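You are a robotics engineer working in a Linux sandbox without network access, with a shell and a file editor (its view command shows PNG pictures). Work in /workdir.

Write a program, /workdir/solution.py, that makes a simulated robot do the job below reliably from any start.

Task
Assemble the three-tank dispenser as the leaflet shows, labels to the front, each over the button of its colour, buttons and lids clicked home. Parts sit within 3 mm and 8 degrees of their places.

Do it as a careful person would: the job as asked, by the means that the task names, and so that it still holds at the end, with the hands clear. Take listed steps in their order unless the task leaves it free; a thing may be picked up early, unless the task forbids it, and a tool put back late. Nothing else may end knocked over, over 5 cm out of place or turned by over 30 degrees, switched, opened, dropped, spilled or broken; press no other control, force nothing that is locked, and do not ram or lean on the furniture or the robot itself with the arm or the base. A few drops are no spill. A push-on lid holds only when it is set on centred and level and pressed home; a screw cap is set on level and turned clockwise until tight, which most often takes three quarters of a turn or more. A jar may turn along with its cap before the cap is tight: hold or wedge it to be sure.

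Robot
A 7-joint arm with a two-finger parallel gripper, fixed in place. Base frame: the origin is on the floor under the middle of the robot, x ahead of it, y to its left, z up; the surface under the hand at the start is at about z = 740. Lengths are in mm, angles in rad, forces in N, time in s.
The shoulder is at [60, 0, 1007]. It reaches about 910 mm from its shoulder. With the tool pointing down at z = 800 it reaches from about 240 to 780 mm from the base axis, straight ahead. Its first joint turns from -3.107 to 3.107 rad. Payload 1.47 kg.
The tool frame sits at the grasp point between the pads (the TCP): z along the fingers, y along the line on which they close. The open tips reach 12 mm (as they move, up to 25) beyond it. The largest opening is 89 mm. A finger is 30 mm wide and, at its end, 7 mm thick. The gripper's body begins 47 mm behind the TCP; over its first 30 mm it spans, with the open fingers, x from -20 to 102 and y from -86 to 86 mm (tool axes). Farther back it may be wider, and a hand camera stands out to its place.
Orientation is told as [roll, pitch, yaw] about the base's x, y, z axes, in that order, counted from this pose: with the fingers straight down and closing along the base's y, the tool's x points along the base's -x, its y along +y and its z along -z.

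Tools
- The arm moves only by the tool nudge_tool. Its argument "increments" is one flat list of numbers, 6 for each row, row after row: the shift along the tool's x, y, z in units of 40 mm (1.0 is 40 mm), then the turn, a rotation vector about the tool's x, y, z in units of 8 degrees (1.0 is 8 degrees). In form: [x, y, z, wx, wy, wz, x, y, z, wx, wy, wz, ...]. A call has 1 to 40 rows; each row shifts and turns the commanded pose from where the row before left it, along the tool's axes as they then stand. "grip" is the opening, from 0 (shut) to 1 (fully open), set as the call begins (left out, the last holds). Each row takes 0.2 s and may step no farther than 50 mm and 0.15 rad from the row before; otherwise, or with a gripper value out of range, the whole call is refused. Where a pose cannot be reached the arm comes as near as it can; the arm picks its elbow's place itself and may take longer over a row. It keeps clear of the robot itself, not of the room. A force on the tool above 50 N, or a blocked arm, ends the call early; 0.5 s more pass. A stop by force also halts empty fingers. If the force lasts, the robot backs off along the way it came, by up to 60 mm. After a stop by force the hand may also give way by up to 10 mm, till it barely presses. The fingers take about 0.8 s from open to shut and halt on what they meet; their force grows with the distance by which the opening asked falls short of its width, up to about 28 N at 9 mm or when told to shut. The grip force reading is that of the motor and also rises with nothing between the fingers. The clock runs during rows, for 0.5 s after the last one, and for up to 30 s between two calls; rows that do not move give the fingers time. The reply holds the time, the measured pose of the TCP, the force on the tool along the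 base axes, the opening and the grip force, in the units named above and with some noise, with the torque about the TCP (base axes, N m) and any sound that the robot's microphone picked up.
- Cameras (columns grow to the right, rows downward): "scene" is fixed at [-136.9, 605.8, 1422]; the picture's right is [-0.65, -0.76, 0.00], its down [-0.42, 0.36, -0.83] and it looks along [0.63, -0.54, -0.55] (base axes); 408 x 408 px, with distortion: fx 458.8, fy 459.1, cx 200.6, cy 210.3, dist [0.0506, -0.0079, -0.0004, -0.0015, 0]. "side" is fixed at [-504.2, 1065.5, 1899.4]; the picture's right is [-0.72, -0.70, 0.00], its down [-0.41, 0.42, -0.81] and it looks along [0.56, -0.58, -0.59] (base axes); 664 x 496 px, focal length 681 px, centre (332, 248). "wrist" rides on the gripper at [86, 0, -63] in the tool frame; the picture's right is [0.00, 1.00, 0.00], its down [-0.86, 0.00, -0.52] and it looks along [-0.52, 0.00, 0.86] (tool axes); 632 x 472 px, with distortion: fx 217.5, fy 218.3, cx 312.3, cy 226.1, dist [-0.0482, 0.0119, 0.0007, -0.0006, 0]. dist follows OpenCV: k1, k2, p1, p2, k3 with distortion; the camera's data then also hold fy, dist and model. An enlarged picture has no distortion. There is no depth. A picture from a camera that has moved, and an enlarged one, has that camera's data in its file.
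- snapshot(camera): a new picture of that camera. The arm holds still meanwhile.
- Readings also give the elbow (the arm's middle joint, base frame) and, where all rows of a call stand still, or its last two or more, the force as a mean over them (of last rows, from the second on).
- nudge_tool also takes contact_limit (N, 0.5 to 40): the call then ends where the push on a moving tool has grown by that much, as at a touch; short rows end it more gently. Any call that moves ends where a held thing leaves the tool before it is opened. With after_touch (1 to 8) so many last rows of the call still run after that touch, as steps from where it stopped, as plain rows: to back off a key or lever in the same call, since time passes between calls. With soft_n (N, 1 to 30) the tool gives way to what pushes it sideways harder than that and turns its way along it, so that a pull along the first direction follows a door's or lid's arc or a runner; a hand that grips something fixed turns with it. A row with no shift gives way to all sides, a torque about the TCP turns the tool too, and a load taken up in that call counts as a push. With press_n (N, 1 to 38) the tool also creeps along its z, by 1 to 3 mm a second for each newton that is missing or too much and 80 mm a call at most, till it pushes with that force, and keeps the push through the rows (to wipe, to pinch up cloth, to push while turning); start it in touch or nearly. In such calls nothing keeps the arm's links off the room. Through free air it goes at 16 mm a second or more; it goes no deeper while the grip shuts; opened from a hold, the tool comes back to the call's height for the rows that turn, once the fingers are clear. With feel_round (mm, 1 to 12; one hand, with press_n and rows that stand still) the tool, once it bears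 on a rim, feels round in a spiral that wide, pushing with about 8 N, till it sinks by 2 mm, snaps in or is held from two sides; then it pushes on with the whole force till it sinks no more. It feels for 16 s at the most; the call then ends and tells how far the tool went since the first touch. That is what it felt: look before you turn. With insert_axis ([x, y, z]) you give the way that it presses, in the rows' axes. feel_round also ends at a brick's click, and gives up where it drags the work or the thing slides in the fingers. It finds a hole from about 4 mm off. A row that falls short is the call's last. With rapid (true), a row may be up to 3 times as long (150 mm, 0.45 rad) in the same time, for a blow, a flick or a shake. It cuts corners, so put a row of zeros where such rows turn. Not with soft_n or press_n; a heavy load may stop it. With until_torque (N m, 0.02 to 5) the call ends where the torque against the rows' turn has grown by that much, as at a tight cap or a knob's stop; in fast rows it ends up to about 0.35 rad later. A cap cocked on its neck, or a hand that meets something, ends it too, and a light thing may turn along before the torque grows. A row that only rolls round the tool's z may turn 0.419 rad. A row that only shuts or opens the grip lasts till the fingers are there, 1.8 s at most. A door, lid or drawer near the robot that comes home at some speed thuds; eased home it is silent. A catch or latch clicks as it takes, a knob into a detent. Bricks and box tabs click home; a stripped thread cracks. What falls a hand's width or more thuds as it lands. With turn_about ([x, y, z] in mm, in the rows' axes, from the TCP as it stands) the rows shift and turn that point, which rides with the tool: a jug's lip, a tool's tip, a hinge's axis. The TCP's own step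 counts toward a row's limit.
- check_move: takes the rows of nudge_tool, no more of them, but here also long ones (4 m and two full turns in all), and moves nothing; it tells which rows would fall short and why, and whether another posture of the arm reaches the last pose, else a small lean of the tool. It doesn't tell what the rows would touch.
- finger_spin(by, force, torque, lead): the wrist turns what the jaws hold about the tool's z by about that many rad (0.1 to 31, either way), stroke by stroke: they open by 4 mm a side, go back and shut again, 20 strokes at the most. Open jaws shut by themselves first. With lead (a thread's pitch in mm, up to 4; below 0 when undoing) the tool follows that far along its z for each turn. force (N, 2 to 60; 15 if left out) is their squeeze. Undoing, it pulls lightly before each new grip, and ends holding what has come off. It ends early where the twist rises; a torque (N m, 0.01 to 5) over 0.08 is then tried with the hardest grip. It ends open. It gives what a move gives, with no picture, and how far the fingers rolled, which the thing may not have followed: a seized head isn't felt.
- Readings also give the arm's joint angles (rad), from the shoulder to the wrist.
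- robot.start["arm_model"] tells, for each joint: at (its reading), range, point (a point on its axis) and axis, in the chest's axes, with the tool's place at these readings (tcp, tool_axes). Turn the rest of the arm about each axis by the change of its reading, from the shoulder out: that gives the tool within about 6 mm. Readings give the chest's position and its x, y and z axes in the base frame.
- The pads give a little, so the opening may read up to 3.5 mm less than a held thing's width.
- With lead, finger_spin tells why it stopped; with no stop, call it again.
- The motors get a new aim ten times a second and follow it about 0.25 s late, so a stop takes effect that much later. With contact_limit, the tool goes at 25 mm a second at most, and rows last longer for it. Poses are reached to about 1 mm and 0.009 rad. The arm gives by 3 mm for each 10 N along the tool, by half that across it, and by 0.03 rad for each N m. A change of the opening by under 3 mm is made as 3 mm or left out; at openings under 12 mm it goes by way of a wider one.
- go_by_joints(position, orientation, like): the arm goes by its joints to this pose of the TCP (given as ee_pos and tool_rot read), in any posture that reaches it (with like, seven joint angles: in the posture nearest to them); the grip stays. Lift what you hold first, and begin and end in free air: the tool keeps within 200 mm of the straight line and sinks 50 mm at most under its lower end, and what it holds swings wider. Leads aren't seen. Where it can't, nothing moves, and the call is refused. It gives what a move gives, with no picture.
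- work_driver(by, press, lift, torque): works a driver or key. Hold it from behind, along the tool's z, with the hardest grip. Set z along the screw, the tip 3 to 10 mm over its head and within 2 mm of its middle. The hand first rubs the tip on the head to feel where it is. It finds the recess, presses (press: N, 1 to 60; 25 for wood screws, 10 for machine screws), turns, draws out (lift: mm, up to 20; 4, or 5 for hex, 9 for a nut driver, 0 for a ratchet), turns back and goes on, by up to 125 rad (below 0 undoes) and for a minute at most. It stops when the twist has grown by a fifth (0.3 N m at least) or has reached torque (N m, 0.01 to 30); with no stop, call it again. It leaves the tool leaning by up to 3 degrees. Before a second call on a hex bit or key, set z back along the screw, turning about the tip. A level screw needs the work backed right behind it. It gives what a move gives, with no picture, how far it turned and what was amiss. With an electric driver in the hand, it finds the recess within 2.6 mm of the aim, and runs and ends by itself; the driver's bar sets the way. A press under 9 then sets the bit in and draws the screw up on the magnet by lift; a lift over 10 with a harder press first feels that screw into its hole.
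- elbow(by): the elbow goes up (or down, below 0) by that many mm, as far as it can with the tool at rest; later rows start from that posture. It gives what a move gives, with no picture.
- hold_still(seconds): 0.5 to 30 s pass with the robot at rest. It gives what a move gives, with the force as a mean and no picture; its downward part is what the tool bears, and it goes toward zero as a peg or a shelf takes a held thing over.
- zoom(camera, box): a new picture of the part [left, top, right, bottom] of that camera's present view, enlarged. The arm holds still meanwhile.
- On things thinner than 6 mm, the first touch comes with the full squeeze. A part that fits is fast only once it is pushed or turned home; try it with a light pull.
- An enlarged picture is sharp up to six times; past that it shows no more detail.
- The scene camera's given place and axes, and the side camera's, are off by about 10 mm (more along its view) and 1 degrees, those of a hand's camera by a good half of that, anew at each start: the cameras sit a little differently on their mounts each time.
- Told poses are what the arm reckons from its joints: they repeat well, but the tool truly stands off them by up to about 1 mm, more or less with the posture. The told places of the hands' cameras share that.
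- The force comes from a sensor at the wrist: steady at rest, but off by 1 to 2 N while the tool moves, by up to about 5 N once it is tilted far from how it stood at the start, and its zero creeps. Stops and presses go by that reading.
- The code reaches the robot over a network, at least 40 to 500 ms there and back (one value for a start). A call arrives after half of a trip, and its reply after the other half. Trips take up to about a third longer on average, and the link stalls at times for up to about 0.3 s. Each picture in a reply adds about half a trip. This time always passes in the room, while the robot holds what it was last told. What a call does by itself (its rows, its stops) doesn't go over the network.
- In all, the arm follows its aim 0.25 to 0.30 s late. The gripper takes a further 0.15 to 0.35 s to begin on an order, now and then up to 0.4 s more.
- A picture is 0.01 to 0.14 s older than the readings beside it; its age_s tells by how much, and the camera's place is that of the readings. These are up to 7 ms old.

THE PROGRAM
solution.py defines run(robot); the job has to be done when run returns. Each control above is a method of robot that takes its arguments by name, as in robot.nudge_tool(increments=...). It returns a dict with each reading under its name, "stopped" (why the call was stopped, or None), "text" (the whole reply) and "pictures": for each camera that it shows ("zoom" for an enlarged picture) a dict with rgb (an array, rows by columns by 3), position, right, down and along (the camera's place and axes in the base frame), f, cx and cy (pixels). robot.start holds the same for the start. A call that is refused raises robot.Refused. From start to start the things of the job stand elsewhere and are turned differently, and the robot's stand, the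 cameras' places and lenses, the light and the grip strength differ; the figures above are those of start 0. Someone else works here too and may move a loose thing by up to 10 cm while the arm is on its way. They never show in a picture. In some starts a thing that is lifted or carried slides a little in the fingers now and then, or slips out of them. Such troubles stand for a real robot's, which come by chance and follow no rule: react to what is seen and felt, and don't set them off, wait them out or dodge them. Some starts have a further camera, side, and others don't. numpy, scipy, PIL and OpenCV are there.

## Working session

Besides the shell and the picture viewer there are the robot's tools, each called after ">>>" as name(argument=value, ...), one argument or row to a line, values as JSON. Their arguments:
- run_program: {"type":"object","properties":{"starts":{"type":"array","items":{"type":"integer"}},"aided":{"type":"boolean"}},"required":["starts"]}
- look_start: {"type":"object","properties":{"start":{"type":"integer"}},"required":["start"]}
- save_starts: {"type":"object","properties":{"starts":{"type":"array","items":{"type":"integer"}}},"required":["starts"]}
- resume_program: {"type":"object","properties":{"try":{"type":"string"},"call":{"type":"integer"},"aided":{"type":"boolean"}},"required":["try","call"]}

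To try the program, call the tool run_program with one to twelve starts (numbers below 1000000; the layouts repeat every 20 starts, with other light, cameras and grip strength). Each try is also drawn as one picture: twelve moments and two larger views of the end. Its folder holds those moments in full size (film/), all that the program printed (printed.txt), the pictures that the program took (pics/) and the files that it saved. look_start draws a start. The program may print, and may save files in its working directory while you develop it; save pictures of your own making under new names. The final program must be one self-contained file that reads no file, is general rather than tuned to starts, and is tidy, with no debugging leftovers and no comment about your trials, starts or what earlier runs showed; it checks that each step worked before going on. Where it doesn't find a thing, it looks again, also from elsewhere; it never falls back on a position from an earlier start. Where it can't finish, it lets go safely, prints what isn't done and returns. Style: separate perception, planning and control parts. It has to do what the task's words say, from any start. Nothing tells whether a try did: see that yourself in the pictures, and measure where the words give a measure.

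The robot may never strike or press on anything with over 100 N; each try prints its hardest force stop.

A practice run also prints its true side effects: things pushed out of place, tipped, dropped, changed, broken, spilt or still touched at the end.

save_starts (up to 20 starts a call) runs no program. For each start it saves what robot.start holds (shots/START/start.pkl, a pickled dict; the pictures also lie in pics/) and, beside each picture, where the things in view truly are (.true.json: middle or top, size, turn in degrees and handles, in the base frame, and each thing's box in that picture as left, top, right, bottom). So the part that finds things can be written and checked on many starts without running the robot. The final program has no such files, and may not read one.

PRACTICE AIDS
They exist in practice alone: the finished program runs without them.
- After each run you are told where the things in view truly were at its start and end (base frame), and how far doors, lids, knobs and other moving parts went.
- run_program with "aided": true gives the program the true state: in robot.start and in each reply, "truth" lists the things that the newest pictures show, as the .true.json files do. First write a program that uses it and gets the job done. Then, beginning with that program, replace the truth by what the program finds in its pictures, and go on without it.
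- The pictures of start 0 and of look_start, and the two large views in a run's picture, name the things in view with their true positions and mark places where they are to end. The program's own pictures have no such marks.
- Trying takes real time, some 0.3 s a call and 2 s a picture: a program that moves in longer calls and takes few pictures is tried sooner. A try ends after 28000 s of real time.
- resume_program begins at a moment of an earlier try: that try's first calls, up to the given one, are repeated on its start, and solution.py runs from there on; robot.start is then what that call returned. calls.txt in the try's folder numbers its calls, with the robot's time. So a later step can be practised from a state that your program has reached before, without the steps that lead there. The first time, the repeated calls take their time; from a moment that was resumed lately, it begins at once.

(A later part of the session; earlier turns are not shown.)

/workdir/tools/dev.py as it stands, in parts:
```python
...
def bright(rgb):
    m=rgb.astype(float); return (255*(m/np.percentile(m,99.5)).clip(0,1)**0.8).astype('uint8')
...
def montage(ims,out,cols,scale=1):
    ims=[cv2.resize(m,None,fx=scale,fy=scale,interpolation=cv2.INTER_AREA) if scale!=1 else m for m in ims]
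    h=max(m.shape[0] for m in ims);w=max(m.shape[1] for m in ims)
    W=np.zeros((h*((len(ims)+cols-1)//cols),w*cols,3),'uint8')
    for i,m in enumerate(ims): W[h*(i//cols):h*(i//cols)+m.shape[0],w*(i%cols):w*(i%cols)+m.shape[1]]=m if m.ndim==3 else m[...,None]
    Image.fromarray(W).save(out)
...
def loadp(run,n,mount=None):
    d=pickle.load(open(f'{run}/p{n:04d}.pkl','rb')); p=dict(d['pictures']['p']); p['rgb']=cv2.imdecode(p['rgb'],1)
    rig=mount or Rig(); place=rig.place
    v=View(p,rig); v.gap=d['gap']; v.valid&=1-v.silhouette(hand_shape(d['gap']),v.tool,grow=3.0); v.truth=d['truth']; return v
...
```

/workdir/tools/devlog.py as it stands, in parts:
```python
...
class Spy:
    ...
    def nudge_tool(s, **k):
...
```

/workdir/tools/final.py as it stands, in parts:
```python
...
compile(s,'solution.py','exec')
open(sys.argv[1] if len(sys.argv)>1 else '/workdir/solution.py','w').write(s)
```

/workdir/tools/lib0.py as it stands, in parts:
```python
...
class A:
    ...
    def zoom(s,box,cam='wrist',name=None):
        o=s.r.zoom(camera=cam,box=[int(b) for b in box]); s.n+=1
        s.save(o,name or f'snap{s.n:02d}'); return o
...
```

```bash
cd /workdir; head -3 runs/036_start42/calls.txt; wc -l runs/036_start42/calls.txt; awk '/===== ring 1/{f=1} f{print; if(++n>48) exit}' runs/036_start42/log.txt | sed 's/ J \[[^]]*\]//' | cut -c1-230; python3 - <<'E'
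exec(open('/workdir/tools/dev.py').read())
r='runs/036_start42'
ims=[bright(loadp(r,n).rgb) for n in (83,85,93,102,105,108) if os.path.exists(f'{r}/p{n:04d}.pkl')]
montage(ims,'/tmp/m.png',3,0.8)
E
```

```text
1 0.9 s nudge_tool
2 1.1 s check_move
3 7.3 s nudge_tool
698 runs/036_start42/calls.txt
===== ring 1
PICK ring 0 [577.53 -86.39 740.  ] cost 1.26 gap 46 [577.4  -86.61 767.4    4.18  -7.26  59.8 ]
#72 nudge incre=[-37.2, -2.8, 18.8, 39.4, 0.0, 280.3, 40] -> 556.7 [511.2, -9.0, 937.5] [0.2, -7.9, 76.8] F [-0.4, 0.2, 0.3] M [-0.03, -0.06, 0.01] gap 41.2 0.0 
#73 nudge incre=[43.3, -95.5, 53.1, 2.4, 0.0, 16.9, 7] -> 558.8 [577.2, -86.8, 879.4] [0.3, -7.9, 59.7] F [0.0, -0.1, 0.4] M [0.02, 0.0, 0.02] gap 41.2 0.1 
#74 nudge incre=[0.0, 0.0, 0.0, 0.0, 0.0, 0.0, 1] grip=0.52 -> 560.0 [577.1, -86.6, 879.5] [0.2, -7.9, 59.7] F [-0.25, 0.06, 0.33] M [-0.01, -0.03, 0.02] gap 46.4 0.1 
#75 nudge incre=[0.0, 0.0, 0.0, 0.0, 0.0, 0.0, 2] -> 561.0 [577.1, -86.6, 879.6] [0.2, -7.9, 59.7] F [-0.25, 0.05, 0.31] M [-0.01, -0.07, 0.01] gap 46.4 0.1 
#76 snapshot  T seal ring [577.0, -86.0, 744.0] rel [18.2, -0.0, 134.4] yaw 58.0 tilt 0 
#77 nudge incre=[9.4, 0.0, 67.0, -0.0, 0.0, 0.0, 9] conta=6.0 -> 564.7 [576.8, -86.6, 812.5] [0.2, -7.8, 59.7] F [-0.4, 0.0, 0.2] M [-0.02, -0.05, 0.01] gap 46.4 0.1 
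#78 zoom [259, 177, 369, 259] T seal ring [577.0, -86.0, 744.0] rel [8.7, -0.1, 68.0] yaw 58.0 tilt 0 
  seen (0.97, 1.0, -1.0, 0.01) [ 0.36  0.52  0.    0.   -0.   -0.  ]
#79 nudge incre=[-0.4, 0.5, 0.1, -0.0, -0.0, 0.0, 1] -> 565.8 [576.5, -85.4, 812.9] [0.2, -7.9, 59.7] F [-0.2, 0.1, 0.3] M [-0.02, -0.03, 0.02] gap 46.4 0.0 
#80 nudge incre=[6.3, -0.0, 44.6, 0.0, 0.0, -0.0, 6] conta=6.0 -> 568.2 [576.9, -85.4, 767.6] [0.3, -7.9, 59.8] F [0.0, -0.1, 0.2] M [0.0, -0.01, 0.02] gap 46.4 0.1 
#81 zoom [262, 227, 367, 306] T seal ring [577.0, -86.0, 744.0] rel [3.7, -0.5, 23.3] yaw 58.0 tilt 0 
  seen (0.97, 1.0, -1.39, 0.01) [-0.85 -0.14  0.   -0.   -0.    0.  ]
#82 nudge incre=[0.0, 0.0, 0.0, 0.0, 0.0, 0.0, 1] grip=0.0 -> 570.0 [576.8, -85.5, 767.7] [0.2, -7.9, 59.7] F [-0.03, -0.25, 0.59] M [0.04, 0.0, 0.02] gap 28.8 27.8 
#83 zoom [257, 223, 372, 309] T seal ring [577.0, -86.0, 744.0] rel [3.6, -0.5, 23.4] yaw 58.0 tilt 0 
  gripped 0.7 219 [ 0.22 -0.16 -0.3  -0.23 -0.09 -0.05]
#85 nudge incre=[72.1, 75.4, -154.6, 8.1, -0.0, 59.3, 23] -> 575.9 [449.6, -54.2, 911.4] [0.2, -7.8, -0.2] F [0.7, -0.1, 0.6] M [0.01, 0.1, 0.03] gap 28.8 28.2 
#86 zoom [232, 188, 399, 313] T seal ring [449.0, -54.0, 887.0] rel [3.9, 0.1, 24.1] yaw -2.0 tilt 0 
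  hold 0.79 150 [ 0.29  0.1  -0.98 -0.02 -0.33 -0.  ] | slid 0.78 150 [ 2.35  0.11 -2.56 -0.01 -1.63 -0.  ] 
  seat 0.64 337 [ 0.19 -0.28 -0.35  0.    0.   -0.04]
#87 nudge incre=[-0.2, -0.4, -0.6, -0.0, 0.3, 0.0, 1] -> 577.1 [449.4, -54.2, 911.5] [0.1, -7.5, -0.1] F [-0.3, -0.2, 0.3] M [0.03, -0.05, 0.02] gap 28.8 27.9 
#88 nudge incre=[0.0, 0.0, 0.0, 0.0, 0.0, 0.0, 2] -> 578.2 [449.4, -54.1, 911.4] [0.1, -7.5, -0.2] F [-0.37, -0.15, 0.38] M [0.01, -0.05, 0.02] gap 28.8 27.8 
  resync [-0.29  1.89  0.07]
#89 nudge incre=[1.0, -1.9, 10.0, -0.2, -0.1, -0.2, 2] conta=6.0 -> 579.2 [450.0, -56.4, 901.1] [0.1, -7.4, -0.2] F [-0.5, -0.4, 0.3] M [0.05, -0.06, 0.03] gap 28.8 28.0 
#90 nudge incre=[1.6, -0.1, 11.7, 0.0, 0.0, 0.0, 5] -> 580.9 [450.6, -56.1, 893.6] [0.3, -7.8, -0.1] F [-2.2, 1.5, 7.6] M [0.08, 0.07, 0.03] gap 28.8 28.0 
  threaded [ 0.91 -0.11 15.27] 28.8 28.8
#91 nudge incre=[-1.6, 0.1, -11.7, -0.0, 0.0, -0.0, 1] -> 581.7 [449.1, -56.4, 901.3] [0.2, -7.6, -0.1] F [-0.2, -0.1, 0.5] M [0.01, -0.01, 0.02] gap 28.8 27.7 
#92 nudge incre=[-1.3, 0.0, -9.9, 0.0, -0.0, -0.0, 1] -> 582.6 [450.2, -56.7, 911.9] [0.2, -7.6, -0.1] F [0.0, -0.4, 0.4] M [0.06, 0.02, 0.02] gap 28.8 28.1 
#93 zoom [232, 187, 399, 312] T seal ring [450.0, -57.0, 888.0] rel [3.4, -0.4, 23.7] yaw -2.0 tilt 0 
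  hold 0.77 150 [ 0.32 -0.03 -0.22 -0.01 -0.28  0.  ] | slid 0.77 150 [ 0.25 -0.03 -0.17 -0.01 -0.24  0.  ] 
  seat 0.62 324 [ 0.23 -0.   -0.34  0.    0.   -0.03]
#94 nudge incre=[0.1, 0.3, -0.3, -0.0, 0.3, -0.0, 1] -> 583.8 [450.2, -56.6, 911.7] [0.2, -7.6, -0.1] F [0.0, -0.3, 0.5] M [0.05, 0.02, 0.02] gap 28.8 27.8 
#95 nudge incre=[0.0, 0.0, 0.0, 0.0, 0.0, 0.0, 2] -> 584.9 [450.2, -56.6, 911.7] [0.2, -7.6, -0.1] F [0.11, -0.4, 0.34] M [0.05, 0.02, 0.03] gap 28.8 27.5 
#96 nudge incre=[1.3, -0.0, 9.9, 0.0, 0.0, -0.0, 2] conta=6.0 -> 585.9 [449.9, -56.4, 902.0] [0.2, -7.6, -0.1] F [0.1, 0.0, 0.6] M [-0.01, 0.03, 0.03] gap 28.8 28.0 
#97 nudge incre=[0.2, 0.4, 0.2, -0.0, 0.2, -0.1, 1] -> 586.8 [449.2, -55.4, 901.9] [0.5, -6.9, -0.2] F [0.0, 0.2, 0.4] M [-0.04, 0.02, 0.02] gap 28.8 27.5 
#98 nudge incre=[1.5, -0.1, 12.2, 0.0, 0.0, 0.0, 5] -> 588.4 [449.2, -56.1, 887.9] [0.4, -6.8, -0.2] F [-0.1, 0.0, -0.4] M [-0.03, -0.02, 0.02] gap 30.9 27.8 
  threaded [-0.34 -0.41  9.32] 28.8 30.9
#99 nudge incre=[0.0, 0.0, 0.0, 0.0, 0.0, 0.0, 1] grip=0.46 -> 589.6 [449.8, -55.8, 889.8] [0.3, -7.2, 0.0] F [0.02, -0.08, 0.33] M [0.02, 0.0, 0.02] gap 41.6 0.0 
#101 nudge incre=[16.9, -0.1, -65.8, 0.3, -0.9, 0.1, 5] -> 591.4 [424.7, -56.4, 952.6] [0.0, -8.2, 0.1] F [0.2, 0.1, 0.1] M [-0.01, 0.03, 0.01] gap 41.6 0.0 
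#102 zoom [259, 177, 371, 261] T seal ring [446.0, -56.0, 866.0] rel [-8.7, 0.4, 88.8] yaw 55.0 tilt 53 
  seat 0.71 305 [-0.29  0.24 -0.34 -0.    0.    0.02]
  placed ring (0.36, 1.0, -0.48, 0.02) 174 [-0.22 -0.74 -2.5   0.59 -0.64  0.28] False
#104 nudge incre=[-0.6, -11.0, 0.1, -3.5, 0.0, -24.8, 6] -> 593.6 [426.6, -66.8, 953.1] [0.0, -8.1, 25.0] F [-0.1, 0.0, 0.3] M [0.0, -0.01, 0.01] gap 41.6 0.0 
#105 zoom [259, 178, 370, 261] T seal ring [446.0, -56.0, 866.0] rel [-9.7, 1.6, 89.3] yaw 55.0 tilt 53 
  seat 0.65 296 [-0.23  0.36 -0.02 -0.    0.    0.06]
  placed ring (0.4, 1.0, -0.41, 0.02) 160 [-0.21  0.46 -4.56 -1.79  0.57  0.06] False
#107 nudge incre=[-1.3, 21.0, 0.2, 7.0, -0.0, 49.5, 9] -> 596.5 [427.0, -45.6, 952.5] [0.2, -8.0, -24.9] F [0.1, 0.2, 0.2] M [-0.03, 0.01, 0.02] gap 41.6 0.1 
#108 zoom [259, 178, 371, 261] T seal ring [446.0, -56.0, 866.0] rel [-9.4, -1.8, 88.7] yaw 55.0 tilt 53 
```

View /tmp/m.png

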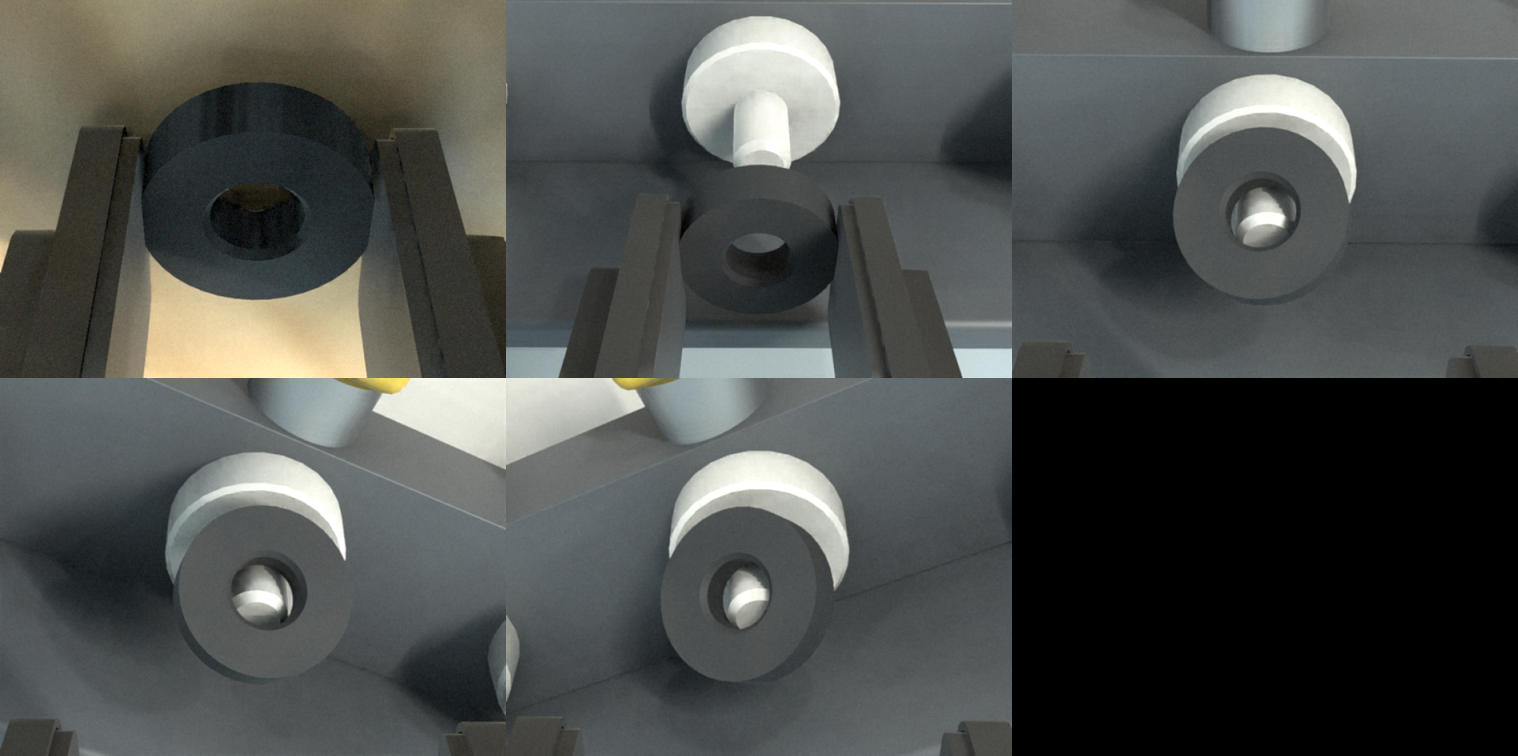

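```bash
cd /workdir; sed -n 384,390p runs/036_start42/calls.txt; cat > /tmp/exp.py <<'E'
import numpy as np, cv2
from scipy.spatial.transform import Rotation
def run(robot):
    ims = []
    def show(o, tag):
        z = robot.zoom(camera="wrist", box=[252, 215, 378, 310]); ims.append(cv2.resize(z["pictures"]["zoom"]["rgb"][..., ::-1], (400, 300)))
        print(tag, o["t"], o["ee_pos"], o.get("mean force", o["force"]), o["finger_gap"], (o["stopped"] or "")[:40],
              [(t["centre"], t["tilt"]) for t in z["truth"] if t["name"] in ("seal ring", "valve") and abs(t["centre"][1] + 55) < 20])
    o = robot.start; show(o, "start")
    R = Rotation.from_euler("xyz", o["tool_rot"]).as_matrix() @ np.diag([-1, 1, -1])
    down = R.T @ [0, 0, -1]
    row = lambda mm: list(down * mm / 40) + [0, 0, 0]
    PLAN
    while len(ims) % 4: ims.append(ims[0] * 0)
    cv2.imwrite("m.png", np.vstack([np.hstack(ims[i:i + 4]) for i in range(0, len(ims), 4)]))
E
cat > /tmp/mk.py <<'E'
import sys
open('/workdir/solution.py','w').write(open('/tmp/exp.py').read().replace('PLAN',sys.argv[1]))
E
python3 /tmp/mk.py 'show(robot.nudge_tool(increments=row(2.46) * 5), "down"); show(robot.nudge_tool(increments=[0] * 6, grip=41 / 88.8), "open"); show(robot.nudge_tool(increments=[0] * 12), "rest")'
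```

```text
384 584.9 s nudge_tool
385 585.9 s nudge_tool
386 586.8 s nudge_tool
387 588.4 s nudge_tool
388 589.6 s nudge_tool
389 589.8 s check_move
390 591.4 s nudge_tool
```

>>> resume_program(
  try="036_start42",
  call=386,
  aided=true,
)

```text
start 42: the program ran to its end; ended at 591 s after 7 calls; force stops 0; side effects: none; picture: runs/037_start42/film.png
truly, at the start (base frame, mm): drip tray middle [307.0, 252.0, 752.0], turned -59.0 degrees; valve middle [315.0, -27.0, 770.0], turned 100.0 degrees; seal ring middle [577.0, -86.0, 744.0], turned 58.0 degrees; green label tank middle [584.0, 242.0, 785.0], turned -65.0 degrees; valve middle [570.0, -169.0, 770.0], turned -135.0 degrees; seal ring middle [588.0, 92.0, 744.0], turned -34.0 degrees; yellow label tank middle [500.0, 160.0, 785.0], turned -101.0 degrees; valve middle [442.0, -432.0, 770.0], turned 145.0 degrees; seal ring middle [562.0, 28.0, 744.0], turned 58.0 degrees; pink label tank middle [519.0, 337.0, 785.0], turned 105.0 degrees; green push button middle [252.0, -317.0, 753.0], turned -89.0 degrees; tank lid middle [345.0, -246.0, 752.0], turned -162.0 degrees; yellow push button middle [242.0, -372.0, 753.0], turned -103.0 degrees; tank lid middle [431.0, -336.0, 752.0], turned -80.0 degrees; pink push button middle [311.0, -310.0, 753.0], turned -94.0 degrees; tank lid middle [337.0, -374.0, 752.0], turned -76.0 degrees
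truly, at the end (base frame, mm): drip tray middle [416.0, -55.0, 757.0], turned -90.0 degrees; valve middle [450.0, 25.0, 838.0], turned -106.0 degrees; seal ring middle [449.0, -55.0, 854.0], turned -3.0 degrees; green label tank middle [584.0, 242.0, 785.0], turned -65.0 degrees; valve middle [449.0, -135.0, 838.0], turned 180.0 degrees; seal ring middle [588.0, 92.0, 744.0], turned -34.0 degrees; yellow label tank middle [500.0, 160.0, 785.0], turned -101.0 degrees; valve middle [449.0, -56.0, 838.0], turned 162.0 degrees; seal ring middle [451.0, 25.0, 854.0], turned -114.0 degrees; pink label tank middle [519.0, 337.0, 785.0], turned 105.0 degrees; green push button middle [410.0, 25.0, 824.0], turned -90.0 degrees; tank lid middle [345.0, -246.0, 752.0], turned -162.0 degrees; yellow push button middle [410.0, -55.0, 824.0], turned -90.0 degrees; tank lid middle [431.0, -336.0, 752.0], turned -80.0 degrees; pink push button middle [410.0, -135.0, 824.0], turned -90.0 degrees; tank lid middle [337.0, -374.0, 752.0], turned -76.0 degrees
start 586.8 [449.3, -55.5, 902.0] [0.0, 0.2, 0.4] 28.8  [([449.0, -55.0, 878.0], 1), ([449.0, -56.0, 838.0], 0)]
down 588.6 [449.9, -55.9, 889.2] [0.1, 0.1, 0.4] 31.3  [([449.0, -56.0, 866.0], 1), ([449.0, -56.0, 838.0], 0)]
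open 590.0 [450.0, -55.8, 889.3] [0.06, -0.01, 0.41] 40.3  [([449.0, -55.0, 854.0], 0), ([449.0, -56.0, 838.0], 0)]
rest 591.1 [450.0, -55.8, 889.3] [0.07, -0.03, 0.4] 40.3  [([449.0, -55.0, 854.0], 0), ([449.0, -56.0, 838.0], 0)]
```

```bash
cd /workdir; sed -i 's/o\["finger_gap"\], (o/o["finger_gap"], o["grip_force"], (o/' /tmp/exp.py; python3 /tmp/mk.py 'grip = lambda g: robot.nudge_tool(increments=[0] * 12, grip=g / 88.8)
    for g in (24, 27, 29, 30, 30.5):
        grip(0); show(grip(g), g)
    for k in range(5):
        show(robot.nudge_tool(increments=row(2.0) * 2), "down")
    show(grip(41), "open")'
```

```text
(no output)
```

>>> resume_program(
  try="036_start42",
  call=386,
  aided=true,
)

```text
start 42: the program ran to its end; ended at 612 s after 28 calls; force stops 0; side effects: none; picture: runs/038_start42/film.png
truly, at the start (base frame, mm): drip tray middle [307.0, 252.0, 752.0], turned -59.0 degrees; valve middle [315.0, -27.0, 770.0], turned 100.0 degrees; seal ring middle [577.0, -86.0, 744.0], turned 58.0 degrees; green label tank middle [584.0, 242.0, 785.0], turned -65.0 degrees; valve middle [570.0, -169.0, 770.0], turned -135.0 degrees; seal ring middle [588.0, 92.0, 744.0], turned -34.0 degrees; yellow label tank middle [500.0, 160.0, 785.0], turned -101.0 degrees; valve middle [442.0, -432.0, 770.0], turned 145.0 degrees; seal ring middle [562.0, 28.0, 744.0], turned 58.0 degrees; pink label tank middle [519.0, 337.0, 785.0], turned 105.0 degrees; green push button middle [252.0, -317.0, 753.0], turned -89.0 degrees; tank lid middle [345.0, -246.0, 752.0], turned -162.0 degrees; yellow push button middle [242.0, -372.0, 753.0], turned -103.0 degrees; tank lid middle [431.0, -336.0, 752.0], turned -80.0 degrees; pink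 push button middle [311.0, -310.0, 753.0], turned -94.0 degrees; tank lid middle [337.0, -374.0, 752.0], turned -76.0 degrees
truly, at the end (base frame, mm): drip tray middle [416.0, -55.0, 757.0], turned -90.0 degrees; valve middle [450.0, 25.0, 838.0], turned -106.0 degrees; seal ring middle [449.0, -56.0, 867.0], turned 2.0 degrees; green label tank middle [584.0, 242.0, 785.0], turned -65.0 degrees; valve middle [449.0, -135.0, 838.0], turned 180.0 degrees; seal ring middle [588.0, 92.0, 744.0], turned -34.0 degrees; yellow label tank middle [500.0, 160.0, 785.0], turned -101.0 degrees; valve middle [450.0, -55.0, 838.0], turned 160.0 degrees; seal ring middle [451.0, 25.0, 854.0], turned -114.0 degrees; pink label tank middle [519.0, 337.0, 785.0], turned 105.0 degrees; green push button middle [410.0, 25.0, 824.0], turned -90.0 degrees; tank lid middle [345.0, -246.0, 752.0], turned -162.0 degrees; yellow push button middle [410.0, -55.0, 824.0], turned -90.0 degrees; tank lid middle [431.0, -336.0, 752.0], turned -80.0 degrees; pink push button middle [410.0, -135.0, 824.0], turned -90.0 degrees; tank lid middle [337.0, -374.0, 752.0], turned -76.0 degrees
start 586.8 [449.3, -55.5, 902.0] [0.0, 0.2, 0.4] 28.8 28.0  [([449.0, -55.0, 878.0], 1), ([449.0, -56.0, 838.0], 0)]
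24 589.0 [449.4, -55.6, 902.1] [0.13, 0.12, 0.33] 29.6 17.2  [([449.0, -55.0, 878.0], 1), ([449.0, -56.0, 838.0], 0)]
27 592.4 [449.4, -55.6, 902.0] [0.16, 0.1, 0.34] 30.4 11.2  [([449.0, -55.0, 878.0], 1), ([449.0, -56.0, 838.0], 0)]
29 595.6 [449.3, -55.6, 901.9] [0.12, 0.07, 0.21] 29.2 0.0  [([448.0, -56.0, 867.0], 24), ([450.0, -56.0, 838.0], 0)]
30 599.1 [449.3, -55.6, 901.9] [0.04, 0.18, 0.14] 30.0 0.0  [([448.0, -56.0, 867.0], 24), ([450.0, -56.0, 838.0], 0)]
30.5 602.6 [449.3, -55.6, 901.9] [0.05, 0.12, 0.14] 30.9 0.2  [([448.0, -56.0, 867.0], 24), ([450.0, -56.0, 838.0], 0)]
down 603.8 [449.7, -55.6, 897.4] [-0.3, 0.0, 0.3] 30.9 0.1  [([448.0, -56.0, 867.0], 24), ([450.0, -56.0, 838.0], 0)]
down 605.0 [450.1, -55.8, 894.6] [0.2, -0.1, 2.1] 31.3 0.6  [([448.0, -56.0, 867.0], 24), ([450.0, -56.0, 838.0], 0)]
down 606.2 [450.7, -56.0, 892.1] [0.4, 0.0, 4.9] 31.3 1.5  [([448.0, -56.0, 867.0], 23), ([449.0, -55.0, 838.0], 0)]
down 608.0 [451.4, -55.9, 890.4] [-0.7, -0.2, 8.9] 31.9 4.3  [([449.0, -56.0, 867.0], 21), ([449.0, -55.0, 838.0], 0)]
down 609.2 [452.8, -55.9, 888.6] [-0.3, 0.7, 12.0] 31.5 3.3  [([449.0, -56.0, 866.0], 22), ([450.0, -55.0, 838.0], 0)]
open 611.6 [452.7, -56.1, 888.8] [-0.09, 0.13, 0.69] 41.6 0.1  [([449.0, -56.0, 867.0], 22), ([450.0, -55.0, 838.0], 0)]
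```

```bash
cd /workdir; cat > /tmp/cyc.txt <<'E'
grip = lambda g: robot.nudge_tool(increments=[0] * 12, grip=g / 88.8)
    z0 = o["ee_pos"][2]
    if ASK: show(grip(ASK), "eased")
    for k in range(20):
        a = robot.nudge_tool(increments=row(2.5) * 5 + [0] * 18); b = robot.nudge_tool(increments=row(2.5) * 3 + [0] * 30) if not a["stopped"] else a
        c = robot.nudge_tool(increments=row(-5) * 4) if not b["stopped"] else b
        print(k, *[(round(x["ee_pos"][2] - z0, 1), round(x.get("mean force", x["force"])[2]), x["finger_gap"], round(x["grip_force"])) for x in (a, b, c)])
        if k % 4 == 3 or c["stopped"]: show(c, k)
        if c["stopped"]: break
E
python3 /tmp/mk.py "$(sed 's/ASK/0/g' /tmp/cyc.txt)"
```

```text
(no output)
```

>>> resume_program(
  try="036_start42",
  call=386,
  aided=true,
)

```text
start 42: the program ran to its end; ended at 707 s after 66 calls; force stops 0; side effects: triple seal0 is still touched; picture: runs/039_start42/film.png
truly, at the start (base frame, mm): drip tray middle [307.0, 252.0, 752.0], turned -59.0 degrees; valve middle [315.0, -27.0, 770.0], turned 100.0 degrees; seal ring middle [577.0, -86.0, 744.0], turned 58.0 degrees; green label tank middle [584.0, 242.0, 785.0], turned -65.0 degrees; valve middle [570.0, -169.0, 770.0], turned -135.0 degrees; seal ring middle [588.0, 92.0, 744.0], turned -34.0 degrees; yellow label tank middle [500.0, 160.0, 785.0], turned -101.0 degrees; valve middle [442.0, -432.0, 770.0], turned 145.0 degrees; seal ring middle [562.0, 28.0, 744.0], turned 58.0 degrees; pink label tank middle [519.0, 337.0, 785.0], turned 105.0 degrees; green push button middle [252.0, -317.0, 753.0], turned -89.0 degrees; tank lid middle [345.0, -246.0, 752.0], turned -162.0 degrees;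 yellow push button middle [242.0, -372.0, 753.0], turned -103.0 degrees; tank lid middle [431.0, -336.0, 752.0], turned -80.0 degrees; pink push button middle [311.0, -310.0, 753.0], turned -94.0 degrees; tank lid middle [337.0, -374.0, 752.0], turned -76.0 degrees
truly, at the end (base frame, mm): drip tray middle [416.0, -55.0, 757.0], turned -90.0 degrees; valve middle [450.0, 25.0, 838.0], turned -106.0 degrees; seal ring middle [459.0, -56.0, 884.0], turned 37.0 degrees; green label tank middle [584.0, 242.0, 785.0], turned -65.0 degrees; valve middle [449.0, -135.0, 838.0], turned 180.0 degrees; seal ring middle [588.0, 92.0, 744.0], turned -34.0 degrees; yellow label tank middle [500.0, 160.0, 785.0], turned -101.0 degrees; valve middle [449.0, -55.0, 838.0], turned 172.0 degrees; seal ring middle [451.0, 25.0, 854.0], turned -114.0 degrees; pink label tank middle [519.0, 337.0, 785.0], turned 105.0 degrees; green push button middle [410.0, 25.0, 824.0], turned -90.0 degrees; tank lid middle [345.0, -246.0, 752.0], turned -162.0 degrees; yellow push button middle [410.0, -55.0, 824.0], turned -90.0 degrees; tank lid middle [431.0, -336.0, 752.0], turned -80.0 degrees; pink push button middle [410.0, -135.0, 824.0], turned -90.0 degrees; tank lid middle [337.0, -374.0, 752.0], turned -76.0 degrees
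start 586.8 [449.3, -55.5, 902.0] [0.0, 0.2, 0.4] 28.8 28.0  [([449.0, -55.0, 878.0], 1), ([449.0, -56.0, 838.0], 0)]
0 (-13.2, 0, 31.9, 28) (-20.3, 1, 31.9, 28) (0.0, 0, 31.9, 28)
1 (-13.0, 0, 31.9, 28) (-20.3, 0, 31.9, 27) (-0.3, 0, 31.9, 27)
2 (-13.0, 0, 31.9, 28) (-20.3, 0, 31.9, 28) (-0.6, 0, 28.3, 28)
3 (-12.7, 1, 28.3, 28) (-18.0, 5, 28.3, 28) (-0.8, 0, 28.3, 28)
3 610.7 [449.3, -56.2, 901.2] [-0.2, 0.1, -0.2] 28.3 27.7  [([459.0, -56.0, 883.0], 65), ([450.0, -55.0, 838.0], 0)]
4 (-12.8, 0, 28.3, 28) (-18.2, 5, 28.3, 28) (-0.1, 0, 28.3, 28)
5 (-12.7, 0, 28.3, 28) (-18.1, 4, 28.3, 28) (0.0, 0, 28.3, 28)
6 (-12.7, 0, 28.3, 28) (-18.1, 5, 28.3, 28) (0.0, 0, 28.3, 28)
7 (-13.1, 0, 28.3, 28) (-18.2, 4, 28.3, 27) (-0.3, 0, 28.3, 28)
7 634.8 [449.0, -55.5, 901.7] [-0.5, 0.3, 0.1] 28.3 28.2  [([459.0, -55.0, 884.0], 65), ([451.0, -55.0, 838.0], 0)]
8 (-13.0, 0, 28.3, 28) (-18.3, 5, 28.3, 28) (-0.8, 0, 28.3, 28)
9 (-12.9, 0, 28.3, 28) (-18.3, 5, 28.3, 28) (-0.1, 0, 28.3, 28)
10 (-12.5, 0, 28.3, 28) (-18.3, 5, 28.3, 28) (0.3, 0, 28.3, 28)
11 (-13.2, 0, 28.3, 28) (-18.3, 5, 28.3, 28) (-0.5, 0, 28.3, 28)
11 658.8 [449.4, -55.9, 901.5] [-0.5, 0.1, 0.2] 28.3 28.1  [([459.0, -56.0, 883.0], 65), ([451.0, -55.0, 838.0], 0)]
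12 (-12.8, 0, 28.3, 28) (-18.1, 4, 28.3, 28) (-0.5, 0, 28.3, 28)
13 (-12.5, 0, 28.3, 27) (-18.3, 4, 28.3, 28) (-0.1, 0, 28.3, 28)
14 (-12.4, 0, 28.3, 28) (-18.2, 5, 28.3, 28) (0.0, 0, 28.3, 27)
15 (-12.6, 0, 28.3, 28) (-18.2, 4, 28.3, 28) (-0.7, 0, 28.3, 28)
15 682.8 [449.6, -55.9, 901.3] [-0.3, 0.2, -0.2] 28.3 27.9  [([459.0, -56.0, 883.0], 65), ([450.0, -55.0, 838.0], 0)]
16 (-13.0, 0, 28.3, 28) (-18.3, 4, 28.3, 28) (-0.1, 0, 28.3, 28)
17 (-12.6, 0, 28.3, 28) (-18.3, 4, 28.3, 28) (-0.5, 0, 28.3, 28)
18 (-12.7, 0, 28.3, 28) (-18.3, 4, 28.3, 28) (-0.7, 0, 27.9, 28)
19 (-12.7, 0, 27.9, 28) (-18.6, 4, 27.9, 29) (-0.5, 0, 27.9, 28)
19 707.0 [449.6, -56.0, 901.5] [-0.4, 0.0, 0.4] 27.9 27.9  [([459.0, -56.0, 884.0], 65), ([449.0, -55.0, 838.0], 0)]
```

```bash
cd /workdir; python3 /tmp/mk.py "$(sed 's/ASK/27/g' /tmp/cyc.txt)"
```

```text
(no output)
```

>>> resume_program(
  try="036_start42",
  call=386,
  aided=true,
)

```text
start 42: the program ran to its end; ended at 709 s after 68 calls; force stops 0; side effects: triple seal0 is still touched; picture: runs/040_start42/film.png
truly, at the start (base frame, mm): drip tray middle [307.0, 252.0, 752.0], turned -59.0 degrees; valve middle [315.0, -27.0, 770.0], turned 100.0 degrees; seal ring middle [577.0, -86.0, 744.0], turned 58.0 degrees; green label tank middle [584.0, 242.0, 785.0], turned -65.0 degrees; valve middle [570.0, -169.0, 770.0], turned -135.0 degrees; seal ring middle [588.0, 92.0, 744.0], turned -34.0 degrees; yellow label tank middle [500.0, 160.0, 785.0], turned -101.0 degrees; valve middle [442.0, -432.0, 770.0], turned 145.0 degrees; seal ring middle [562.0, 28.0, 744.0], turned 58.0 degrees; pink label tank middle [519.0, 337.0, 785.0], turned 105.0 degrees; green push button middle [252.0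, -317.0, 753.0], turned -89.0 degrees; tank lid middle [345.0, -246.0, 752.0], turned -162.0 degrees; yellow push button middle [242.0, -372.0, 753.0], turned -103.0 degrees; tank lid middle [431.0, -336.0, 752.0], turned -80.0 degrees; pink push button middle [311.0, -310.0, 753.0], turned -94.0 degrees; tank lid middle [337.0, -374.0, 752.0], turned -76.0 degrees
truly, at the end (base frame, mm): drip tray middle [416.0, -55.0, 757.0], turned -90.0 degrees; valve middle [450.0, 25.0, 838.0], turned -106.0 degrees; seal ring middle [449.0, -56.0, 879.0], turned -2.0 degrees; green label tank middle [584.0, 242.0, 785.0], turned -65.0 degrees; valve middle [449.0, -135.0, 838.0], turned 180.0 degrees; seal ring middle [588.0, 92.0, 744.0], turned -34.0 degrees; yellow label tank middle [500.0, 160.0, 785.0], turned -101.0 degrees; valve middle [449.0, -55.0, 838.0], turned 169.0 degrees; seal ring middle [451.0, 25.0, 854.0], turned -114.0 degrees; pink label tank middle [519.0, 337.0, 785.0], turned 105.0 degrees; green push button middle [410.0, 25.0, 824.0], turned -90.0 degrees; tank lid middle [345.0, -246.0, 752.0], turned -162.0 degrees; yellow push button middle [410.0, -55.0, 824.0], turned -90.0 degrees; tank lid middle [431.0, -336.0, 752.0], turned -80.0 degrees; pink push button middle [410.0, -135.0, 824.0], turned -90.0 degrees; tank lid middle [337.0, -374.0, 752.0], turned -76.0 degrees
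start 586.8 [449.3, -55.5, 902.0] [0.0, 0.2, 0.4] 28.8 28.0  [([449.0, -55.0, 878.0], 1), ([449.0, -56.0, 838.0], 0)]
eased 588.6 [449.4, -55.6, 902.1] [0.12, 0.1, 0.4] 30.4 11.0  [([449.0, -56.0, 878.0], 1), ([449.0, -56.0, 838.0], 0)]
0 (-12.8, 1, 31.9, 15) (-20.3, 0, 31.9, 15) (0.2, 0, 31.9, 15)
1 (-12.8, 0, 31.9, 14) (-20.8, 0, 31.9, 15) (-0.3, 0, 31.9, 15)
2 (-12.9, 1, 31.9, 15) (-20.3, 0, 31.9, 15) (0.3, 0, 31.9, 15)
3 (-12.7, 1, 31.9, 15) (-20.6, 0, 31.9, 15) (-0.2, 0, 31.9, 16)
3 612.6 [449.7, -55.8, 901.8] [-0.2, 0.2, 0.2] 31.9 15.6  [([449.0, -56.0, 878.0], 1), ([449.0, -55.0, 838.0], 0)]
4 (-12.6, 1, 31.9, 15) (-20.8, 1, 31.9, 16) (-0.2, 0, 31.9, 15)
5 (-12.8, 0, 31.9, 15) (-20.2, 0, 31.9, 15) (-0.1, 0, 31.9, 15)
6 (-12.8, 0, 31.9, 15) (-20.3, 0, 31.9, 15) (0.4, 0, 31.9, 15)
7 (-12.7, 0, 31.9, 15) (-20.6, 0, 31.9, 15) (0.0, 0, 31.9, 15)
7 636.5 [449.5, -55.7, 902.0] [-0.2, 0.1, 0.4] 31.9 14.9  [([449.0, -56.0, 878.0], 1), ([449.0, -56.0, 838.0], 0)]
8 (-13.0, 0, 31.9, 14) (-20.6, 0, 31.9, 15) (0.1, 0, 31.9, 15)
9 (-12.8, 0, 31.9, 15) (-20.3, 0, 31.9, 14) (0.3, 0, 31.9, 15)
10 (-13.0, 0, 31.9, 15) (-19.9, 0, 31.9, 15) (-0.3, 0, 31.9, 15)
11 (-12.6, 0, 31.9, 15) (-20.2, 1, 31.9, 16) (0.1, 0, 31.9, 15)
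11 660.7 [449.7, -55.9, 902.1] [-0.5, -0.3, 0.3] 31.9 15.1  [([449.0, -56.0, 878.0], 1), ([449.0, -56.0, 838.0], 0)]
12 (-13.1, 0, 31.9, 15) (-20.3, 1, 31.9, 16) (0.0, 0, 31.9, 15)
13 (-12.9, 0, 31.9, 15) (-20.4, 0, 31.9, 15) (-0.7, 0, 31.9, 15)
14 (-12.8, 0, 31.9, 15) (-20.2, 0, 31.9, 16) (0.1, 0, 31.9, 15)
15 (-12.2, 0, 31.9, 15) (-19.8, 0, 31.9, 15) (-0.4, 0, 31.9, 15)
15 684.8 [450.0, -55.7, 901.6] [0.0, 0.2, 0.2] 31.9 14.7  [([449.0, -55.0, 878.0], 1), ([449.0, -55.0, 838.0], 0)]
16 (-13.2, 0, 31.9, 15) (-20.4, 0, 31.9, 15) (0.0, 0, 31.9, 15)
17 (-12.8, 0, 31.9, 15) (-20.2, 0, 31.9, 14) (-0.1, 0, 31.9, 15)
18 (-12.9, 0, 31.9, 15) (-20.3, 1, 31.9, 15) (-0.4, 0, 31.9, 15)
19 (-12.6, 0, 31.9, 16) (-15.6, 9, 31.9, 15) (-0.1, 0, 31.9, 15)
19 708.8 [449.1, -56.1, 901.9] [-0.1, 0.2, 0.3] 31.9 15.1  [([449.0, -56.0, 879.0], 10), ([449.0, -55.0, 838.0], 0)]
```

```bash
cd /workdir; python3 /tmp/mk.py 'grip = lambda g: robot.nudge_tool(increments=[0] * 6, grip=g / 88.8)
    for g in (26, 26, 26, 27, 27, 27, 27, 27.5, 27.5, 27.5, 28, 28, 28, 28.5, 28.5, 28.5, 29, 29):
        a = grip(0); b = grip(g); print(g, a["finger_gap"], b["finger_gap"], b["grip_force"], round(b["t"] - a["t"], 1))
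        if b["grip_force"] < 2: break
    show(b, "end")'
```

```text
(no output)
```

>>> resume_program(
  try="036_start42",
  call=386,
  aided=true,
)

```text
start 42: the program ran to its end; ended at 616 s after 24 calls; force stops 0; side effects: none; picture: runs/041_start42/film.png
truly, at the start (base frame, mm): drip tray middle [307.0, 252.0, 752.0], turned -59.0 degrees; valve middle [315.0, -27.0, 770.0], turned 100.0 degrees; seal ring middle [577.0, -86.0, 744.0], turned 58.0 degrees; green label tank middle [584.0, 242.0, 785.0], turned -65.0 degrees; valve middle [570.0, -169.0, 770.0], turned -135.0 degrees; seal ring middle [588.0, 92.0, 744.0], turned -34.0 degrees; yellow label tank middle [500.0, 160.0, 785.0], turned -101.0 degrees; valve middle [442.0, -432.0, 770.0], turned 145.0 degrees; seal ring middle [562.0, 28.0, 744.0], turned 58.0 degrees; pink label tank middle [519.0, 337.0, 785.0], turned 105.0 degrees; green push button middle [252.0, -317.0, 753.0], turned -89.0 degrees; tank lid middle [345.0, -246.0, 752.0], turned -162.0 degrees; yellow push button middle [242.0, -372.0, 753.0], turned -103.0 degrees; tank lid middle [431.0, -336.0, 752.0], turned -80.0 degrees; pink push button middle [311.0, -310.0, 753.0], turned -94.0 degrees; tank lid middle [337.0, -374.0, 752.0], turned -76.0 degrees
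truly, at the end (base frame, mm): drip tray middle [416.0, -55.0, 757.0], turned -90.0 degrees; valve middle [450.0, 25.0, 838.0], turned -106.0 degrees; seal ring middle [449.0, -56.0, 854.0], turned -1.0 degrees; green label tank middle [584.0, 242.0, 785.0], turned -65.0 degrees; valve middle [449.0, -135.0, 838.0], turned 180.0 degrees; seal ring middle [588.0, 92.0, 744.0], turned -34.0 degrees; yellow label tank middle [500.0, 160.0, 785.0], turned -101.0 degrees; valve middle [449.0, -56.0, 838.0], turned 162.0 degrees; seal ring middle [451.0, 25.0, 854.0], turned -114.0 degrees; pink label tank middle [519.0, 337.0, 785.0], turned 105.0 degrees; green push button middle [410.0, 25.0, 824.0], turned -90.0 degrees; tank lid middle [345.0, -246.0, 752.0], turned -162.0 degrees; yellow push button middle [410.0, -55.0, 824.0], turned -90.0 degrees; tank lid middle [431.0, -336.0, 752.0], turned -80.0 degrees; pink push button middle [410.0, -135.0, 824.0], turned -90.0 degrees; tank lid middle [337.0, -374.0, 752.0], turned -76.0 degrees
start 586.8 [449.3, -55.5, 902.0] [0.0, 0.2, 0.4] 28.8 28.0  [([449.0, -55.0, 878.0], 1), ([449.0, -56.0, 838.0], 0)]
26 28.8 30.0 12.9 1.7
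26 29.2 30.4 12.4 1.4
26 29.2 30.4 12.2 1.4
27 29.2 30.4 10.8 1.4
27 29.2 30.4 10.6 1.4
27 29.2 30.4 10.4 1.4
27 29.2 30.4 10.2 1.4
27.5 29.2 30.4 10.0 1.4
27.5 29.2 30.4 10.6 1.4
27.5 29.2 30.4 11.1 1.5
28 29.2 27.9 0.1 1.7
end 615.5 [449.6, -56.6, 902.2] [-0.09, -0.01, 0.06] 27.9 0.1  [([449.0, -56.0, 854.0], 0), ([449.0, -56.0, 838.0], 0)]
```

```bash
cd /workdir; python3 /tmp/mk.py "$(sed 's/ASK/25.8/g; s/print(k, \*/k % 3 == 2 and print(k, */; s/k % 4 == 3/k % 7 == 5/' /tmp/cyc.txt)"
```

```text
(no output)
```

>>> resume_program(
  try="036_start42",
  call=386,
  aided=true,
)

```text
start 42: the program ran to its end; ended at 708 s after 66 calls; force stops 0; side effects: triple seal0 is still touched; picture: runs/042_start42/film.png
truly, at the start (base frame, mm): drip tray middle [307.0, 252.0, 752.0], turned -59.0 degrees; valve middle [315.0, -27.0, 770.0], turned 100.0 degrees; seal ring middle [577.0, -86.0, 744.0], turned 58.0 degrees; green label tank middle [584.0, 242.0, 785.0], turned -65.0 degrees; valve middle [570.0, -169.0, 770.0], turned -135.0 degrees; seal ring middle [588.0, 92.0, 744.0], turned -34.0 degrees; yellow label tank middle [500.0, 160.0, 785.0], turned -101.0 degrees; valve middle [442.0, -432.0, 770.0], turned 145.0 degrees; seal ring middle [562.0, 28.0, 744.0], turned 58.0 degrees; pink label tank middle [519.0, 337.0, 785.0], turned 105.0 degrees; green push button middle [252.0, -317.0, 753.0], turned -89.0 degrees; tank lid middle [345.0, -246.0, 752.0], turned -162.0 degrees; yellow push button middle [242.0, -372.0, 753.0], turned -103.0 degrees; tank lid middle [431.0, -336.0, 752.0], turned -80.0 degrees; pink push button middle [311.0, -310.0, 753.0], turned -94.0 degrees; tank lid middle [337.0, -374.0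, 752.0], turned -76.0 degrees
truly, at the end (base frame, mm): drip tray middle [416.0, -55.0, 757.0], turned -90.0 degrees; valve middle [450.0, 25.0, 838.0], turned -106.0 degrees; seal ring middle [454.0, -55.0, 890.0], turned 8.0 degrees; green label tank middle [584.0, 242.0, 785.0], turned -65.0 degrees; valve middle [449.0, -135.0, 838.0], turned 180.0 degrees; seal ring middle [588.0, 92.0, 744.0], turned -34.0 degrees; yellow label tank middle [500.0, 160.0, 785.0], turned -101.0 degrees; valve middle [450.0, -55.0, 838.0], turned -69.0 degrees; seal ring middle [451.0, 25.0, 854.0], turned -114.0 degrees; pink label tank middle [519.0, 337.0, 785.0], turned 105.0 degrees; green push button middle [410.0, 25.0, 824.0], turned -90.0 degrees; tank lid middle [345.0, -246.0, 752.0], turned -162.0 degrees; yellow push button middle [410.0, -55.0, 824.0], turned -90.0 degrees; tank lid middle [431.0, -336.0, 752.0], turned -80.0 degrees; pink push button middle [410.0, -135.0, 824.0], turned -90.0 degrees; tank lid middle [337.0, -374.0, 752.0], turned -76.0 degrees
start 586.8 [449.3, -55.5, 902.0] [0.0, 0.2, 0.4] 28.8 28.0  [([449.0, -55.0, 878.0], 1), ([449.0, -56.0, 838.0], 0)]
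eased 588.0 [449.4, -55.6, 902.1] [0.12, 0.1, 0.36] 30.0 13.1  [([449.0, -56.0, 878.0], 1), ([449.0, -56.0, 838.0], 0)]
2 (-12.4, 0, 31.9, 18) (-20.0, 0, 31.9, 18) (-0.2, 0, 31.9, 18)
5 (-12.4, 0, 31.9, 18) (-20.3, 0, 31.9, 18) (0.0, 0, 31.9, 18)
5 624.0 [449.8, -55.8, 902.0] [0.0, 0.0, 0.1] 31.9 18.0  [([449.0, -56.0, 878.0], 0), ([449.0, -55.0, 838.0], 0)]
8 (-13.1, 0, 32.3, 18) (-20.4, 2, 32.3, 18) (0.0, 0, 32.3, 18)
11 (-12.8, 0, 32.3, 18) (-19.9, 1, 32.3, 19) (0.1, 0, 32.3, 18)
12 665.9 [449.5, -55.6, 901.1] [0.2, 0.1, 0.1] 32.3 18.2  [([454.0, -55.0, 890.0], 24), ([450.0, -55.0, 838.0], 0)]
14 (-13.1, 0, 32.3, 18) (-20.0, 1, 32.3, 18) (-0.4, 0, 32.3, 18)
17 (-12.6, 0, 32.3, 18) (-19.8, 1, 32.3, 18) (-0.9, 0, 32.3, 18)
19 707.9 [449.4, -55.5, 901.9] [-0.3, 0.0, 0.2] 32.3 18.0  [([454.0, -55.0, 891.0], 26), ([450.0, -55.0, 838.0], 0)]
```

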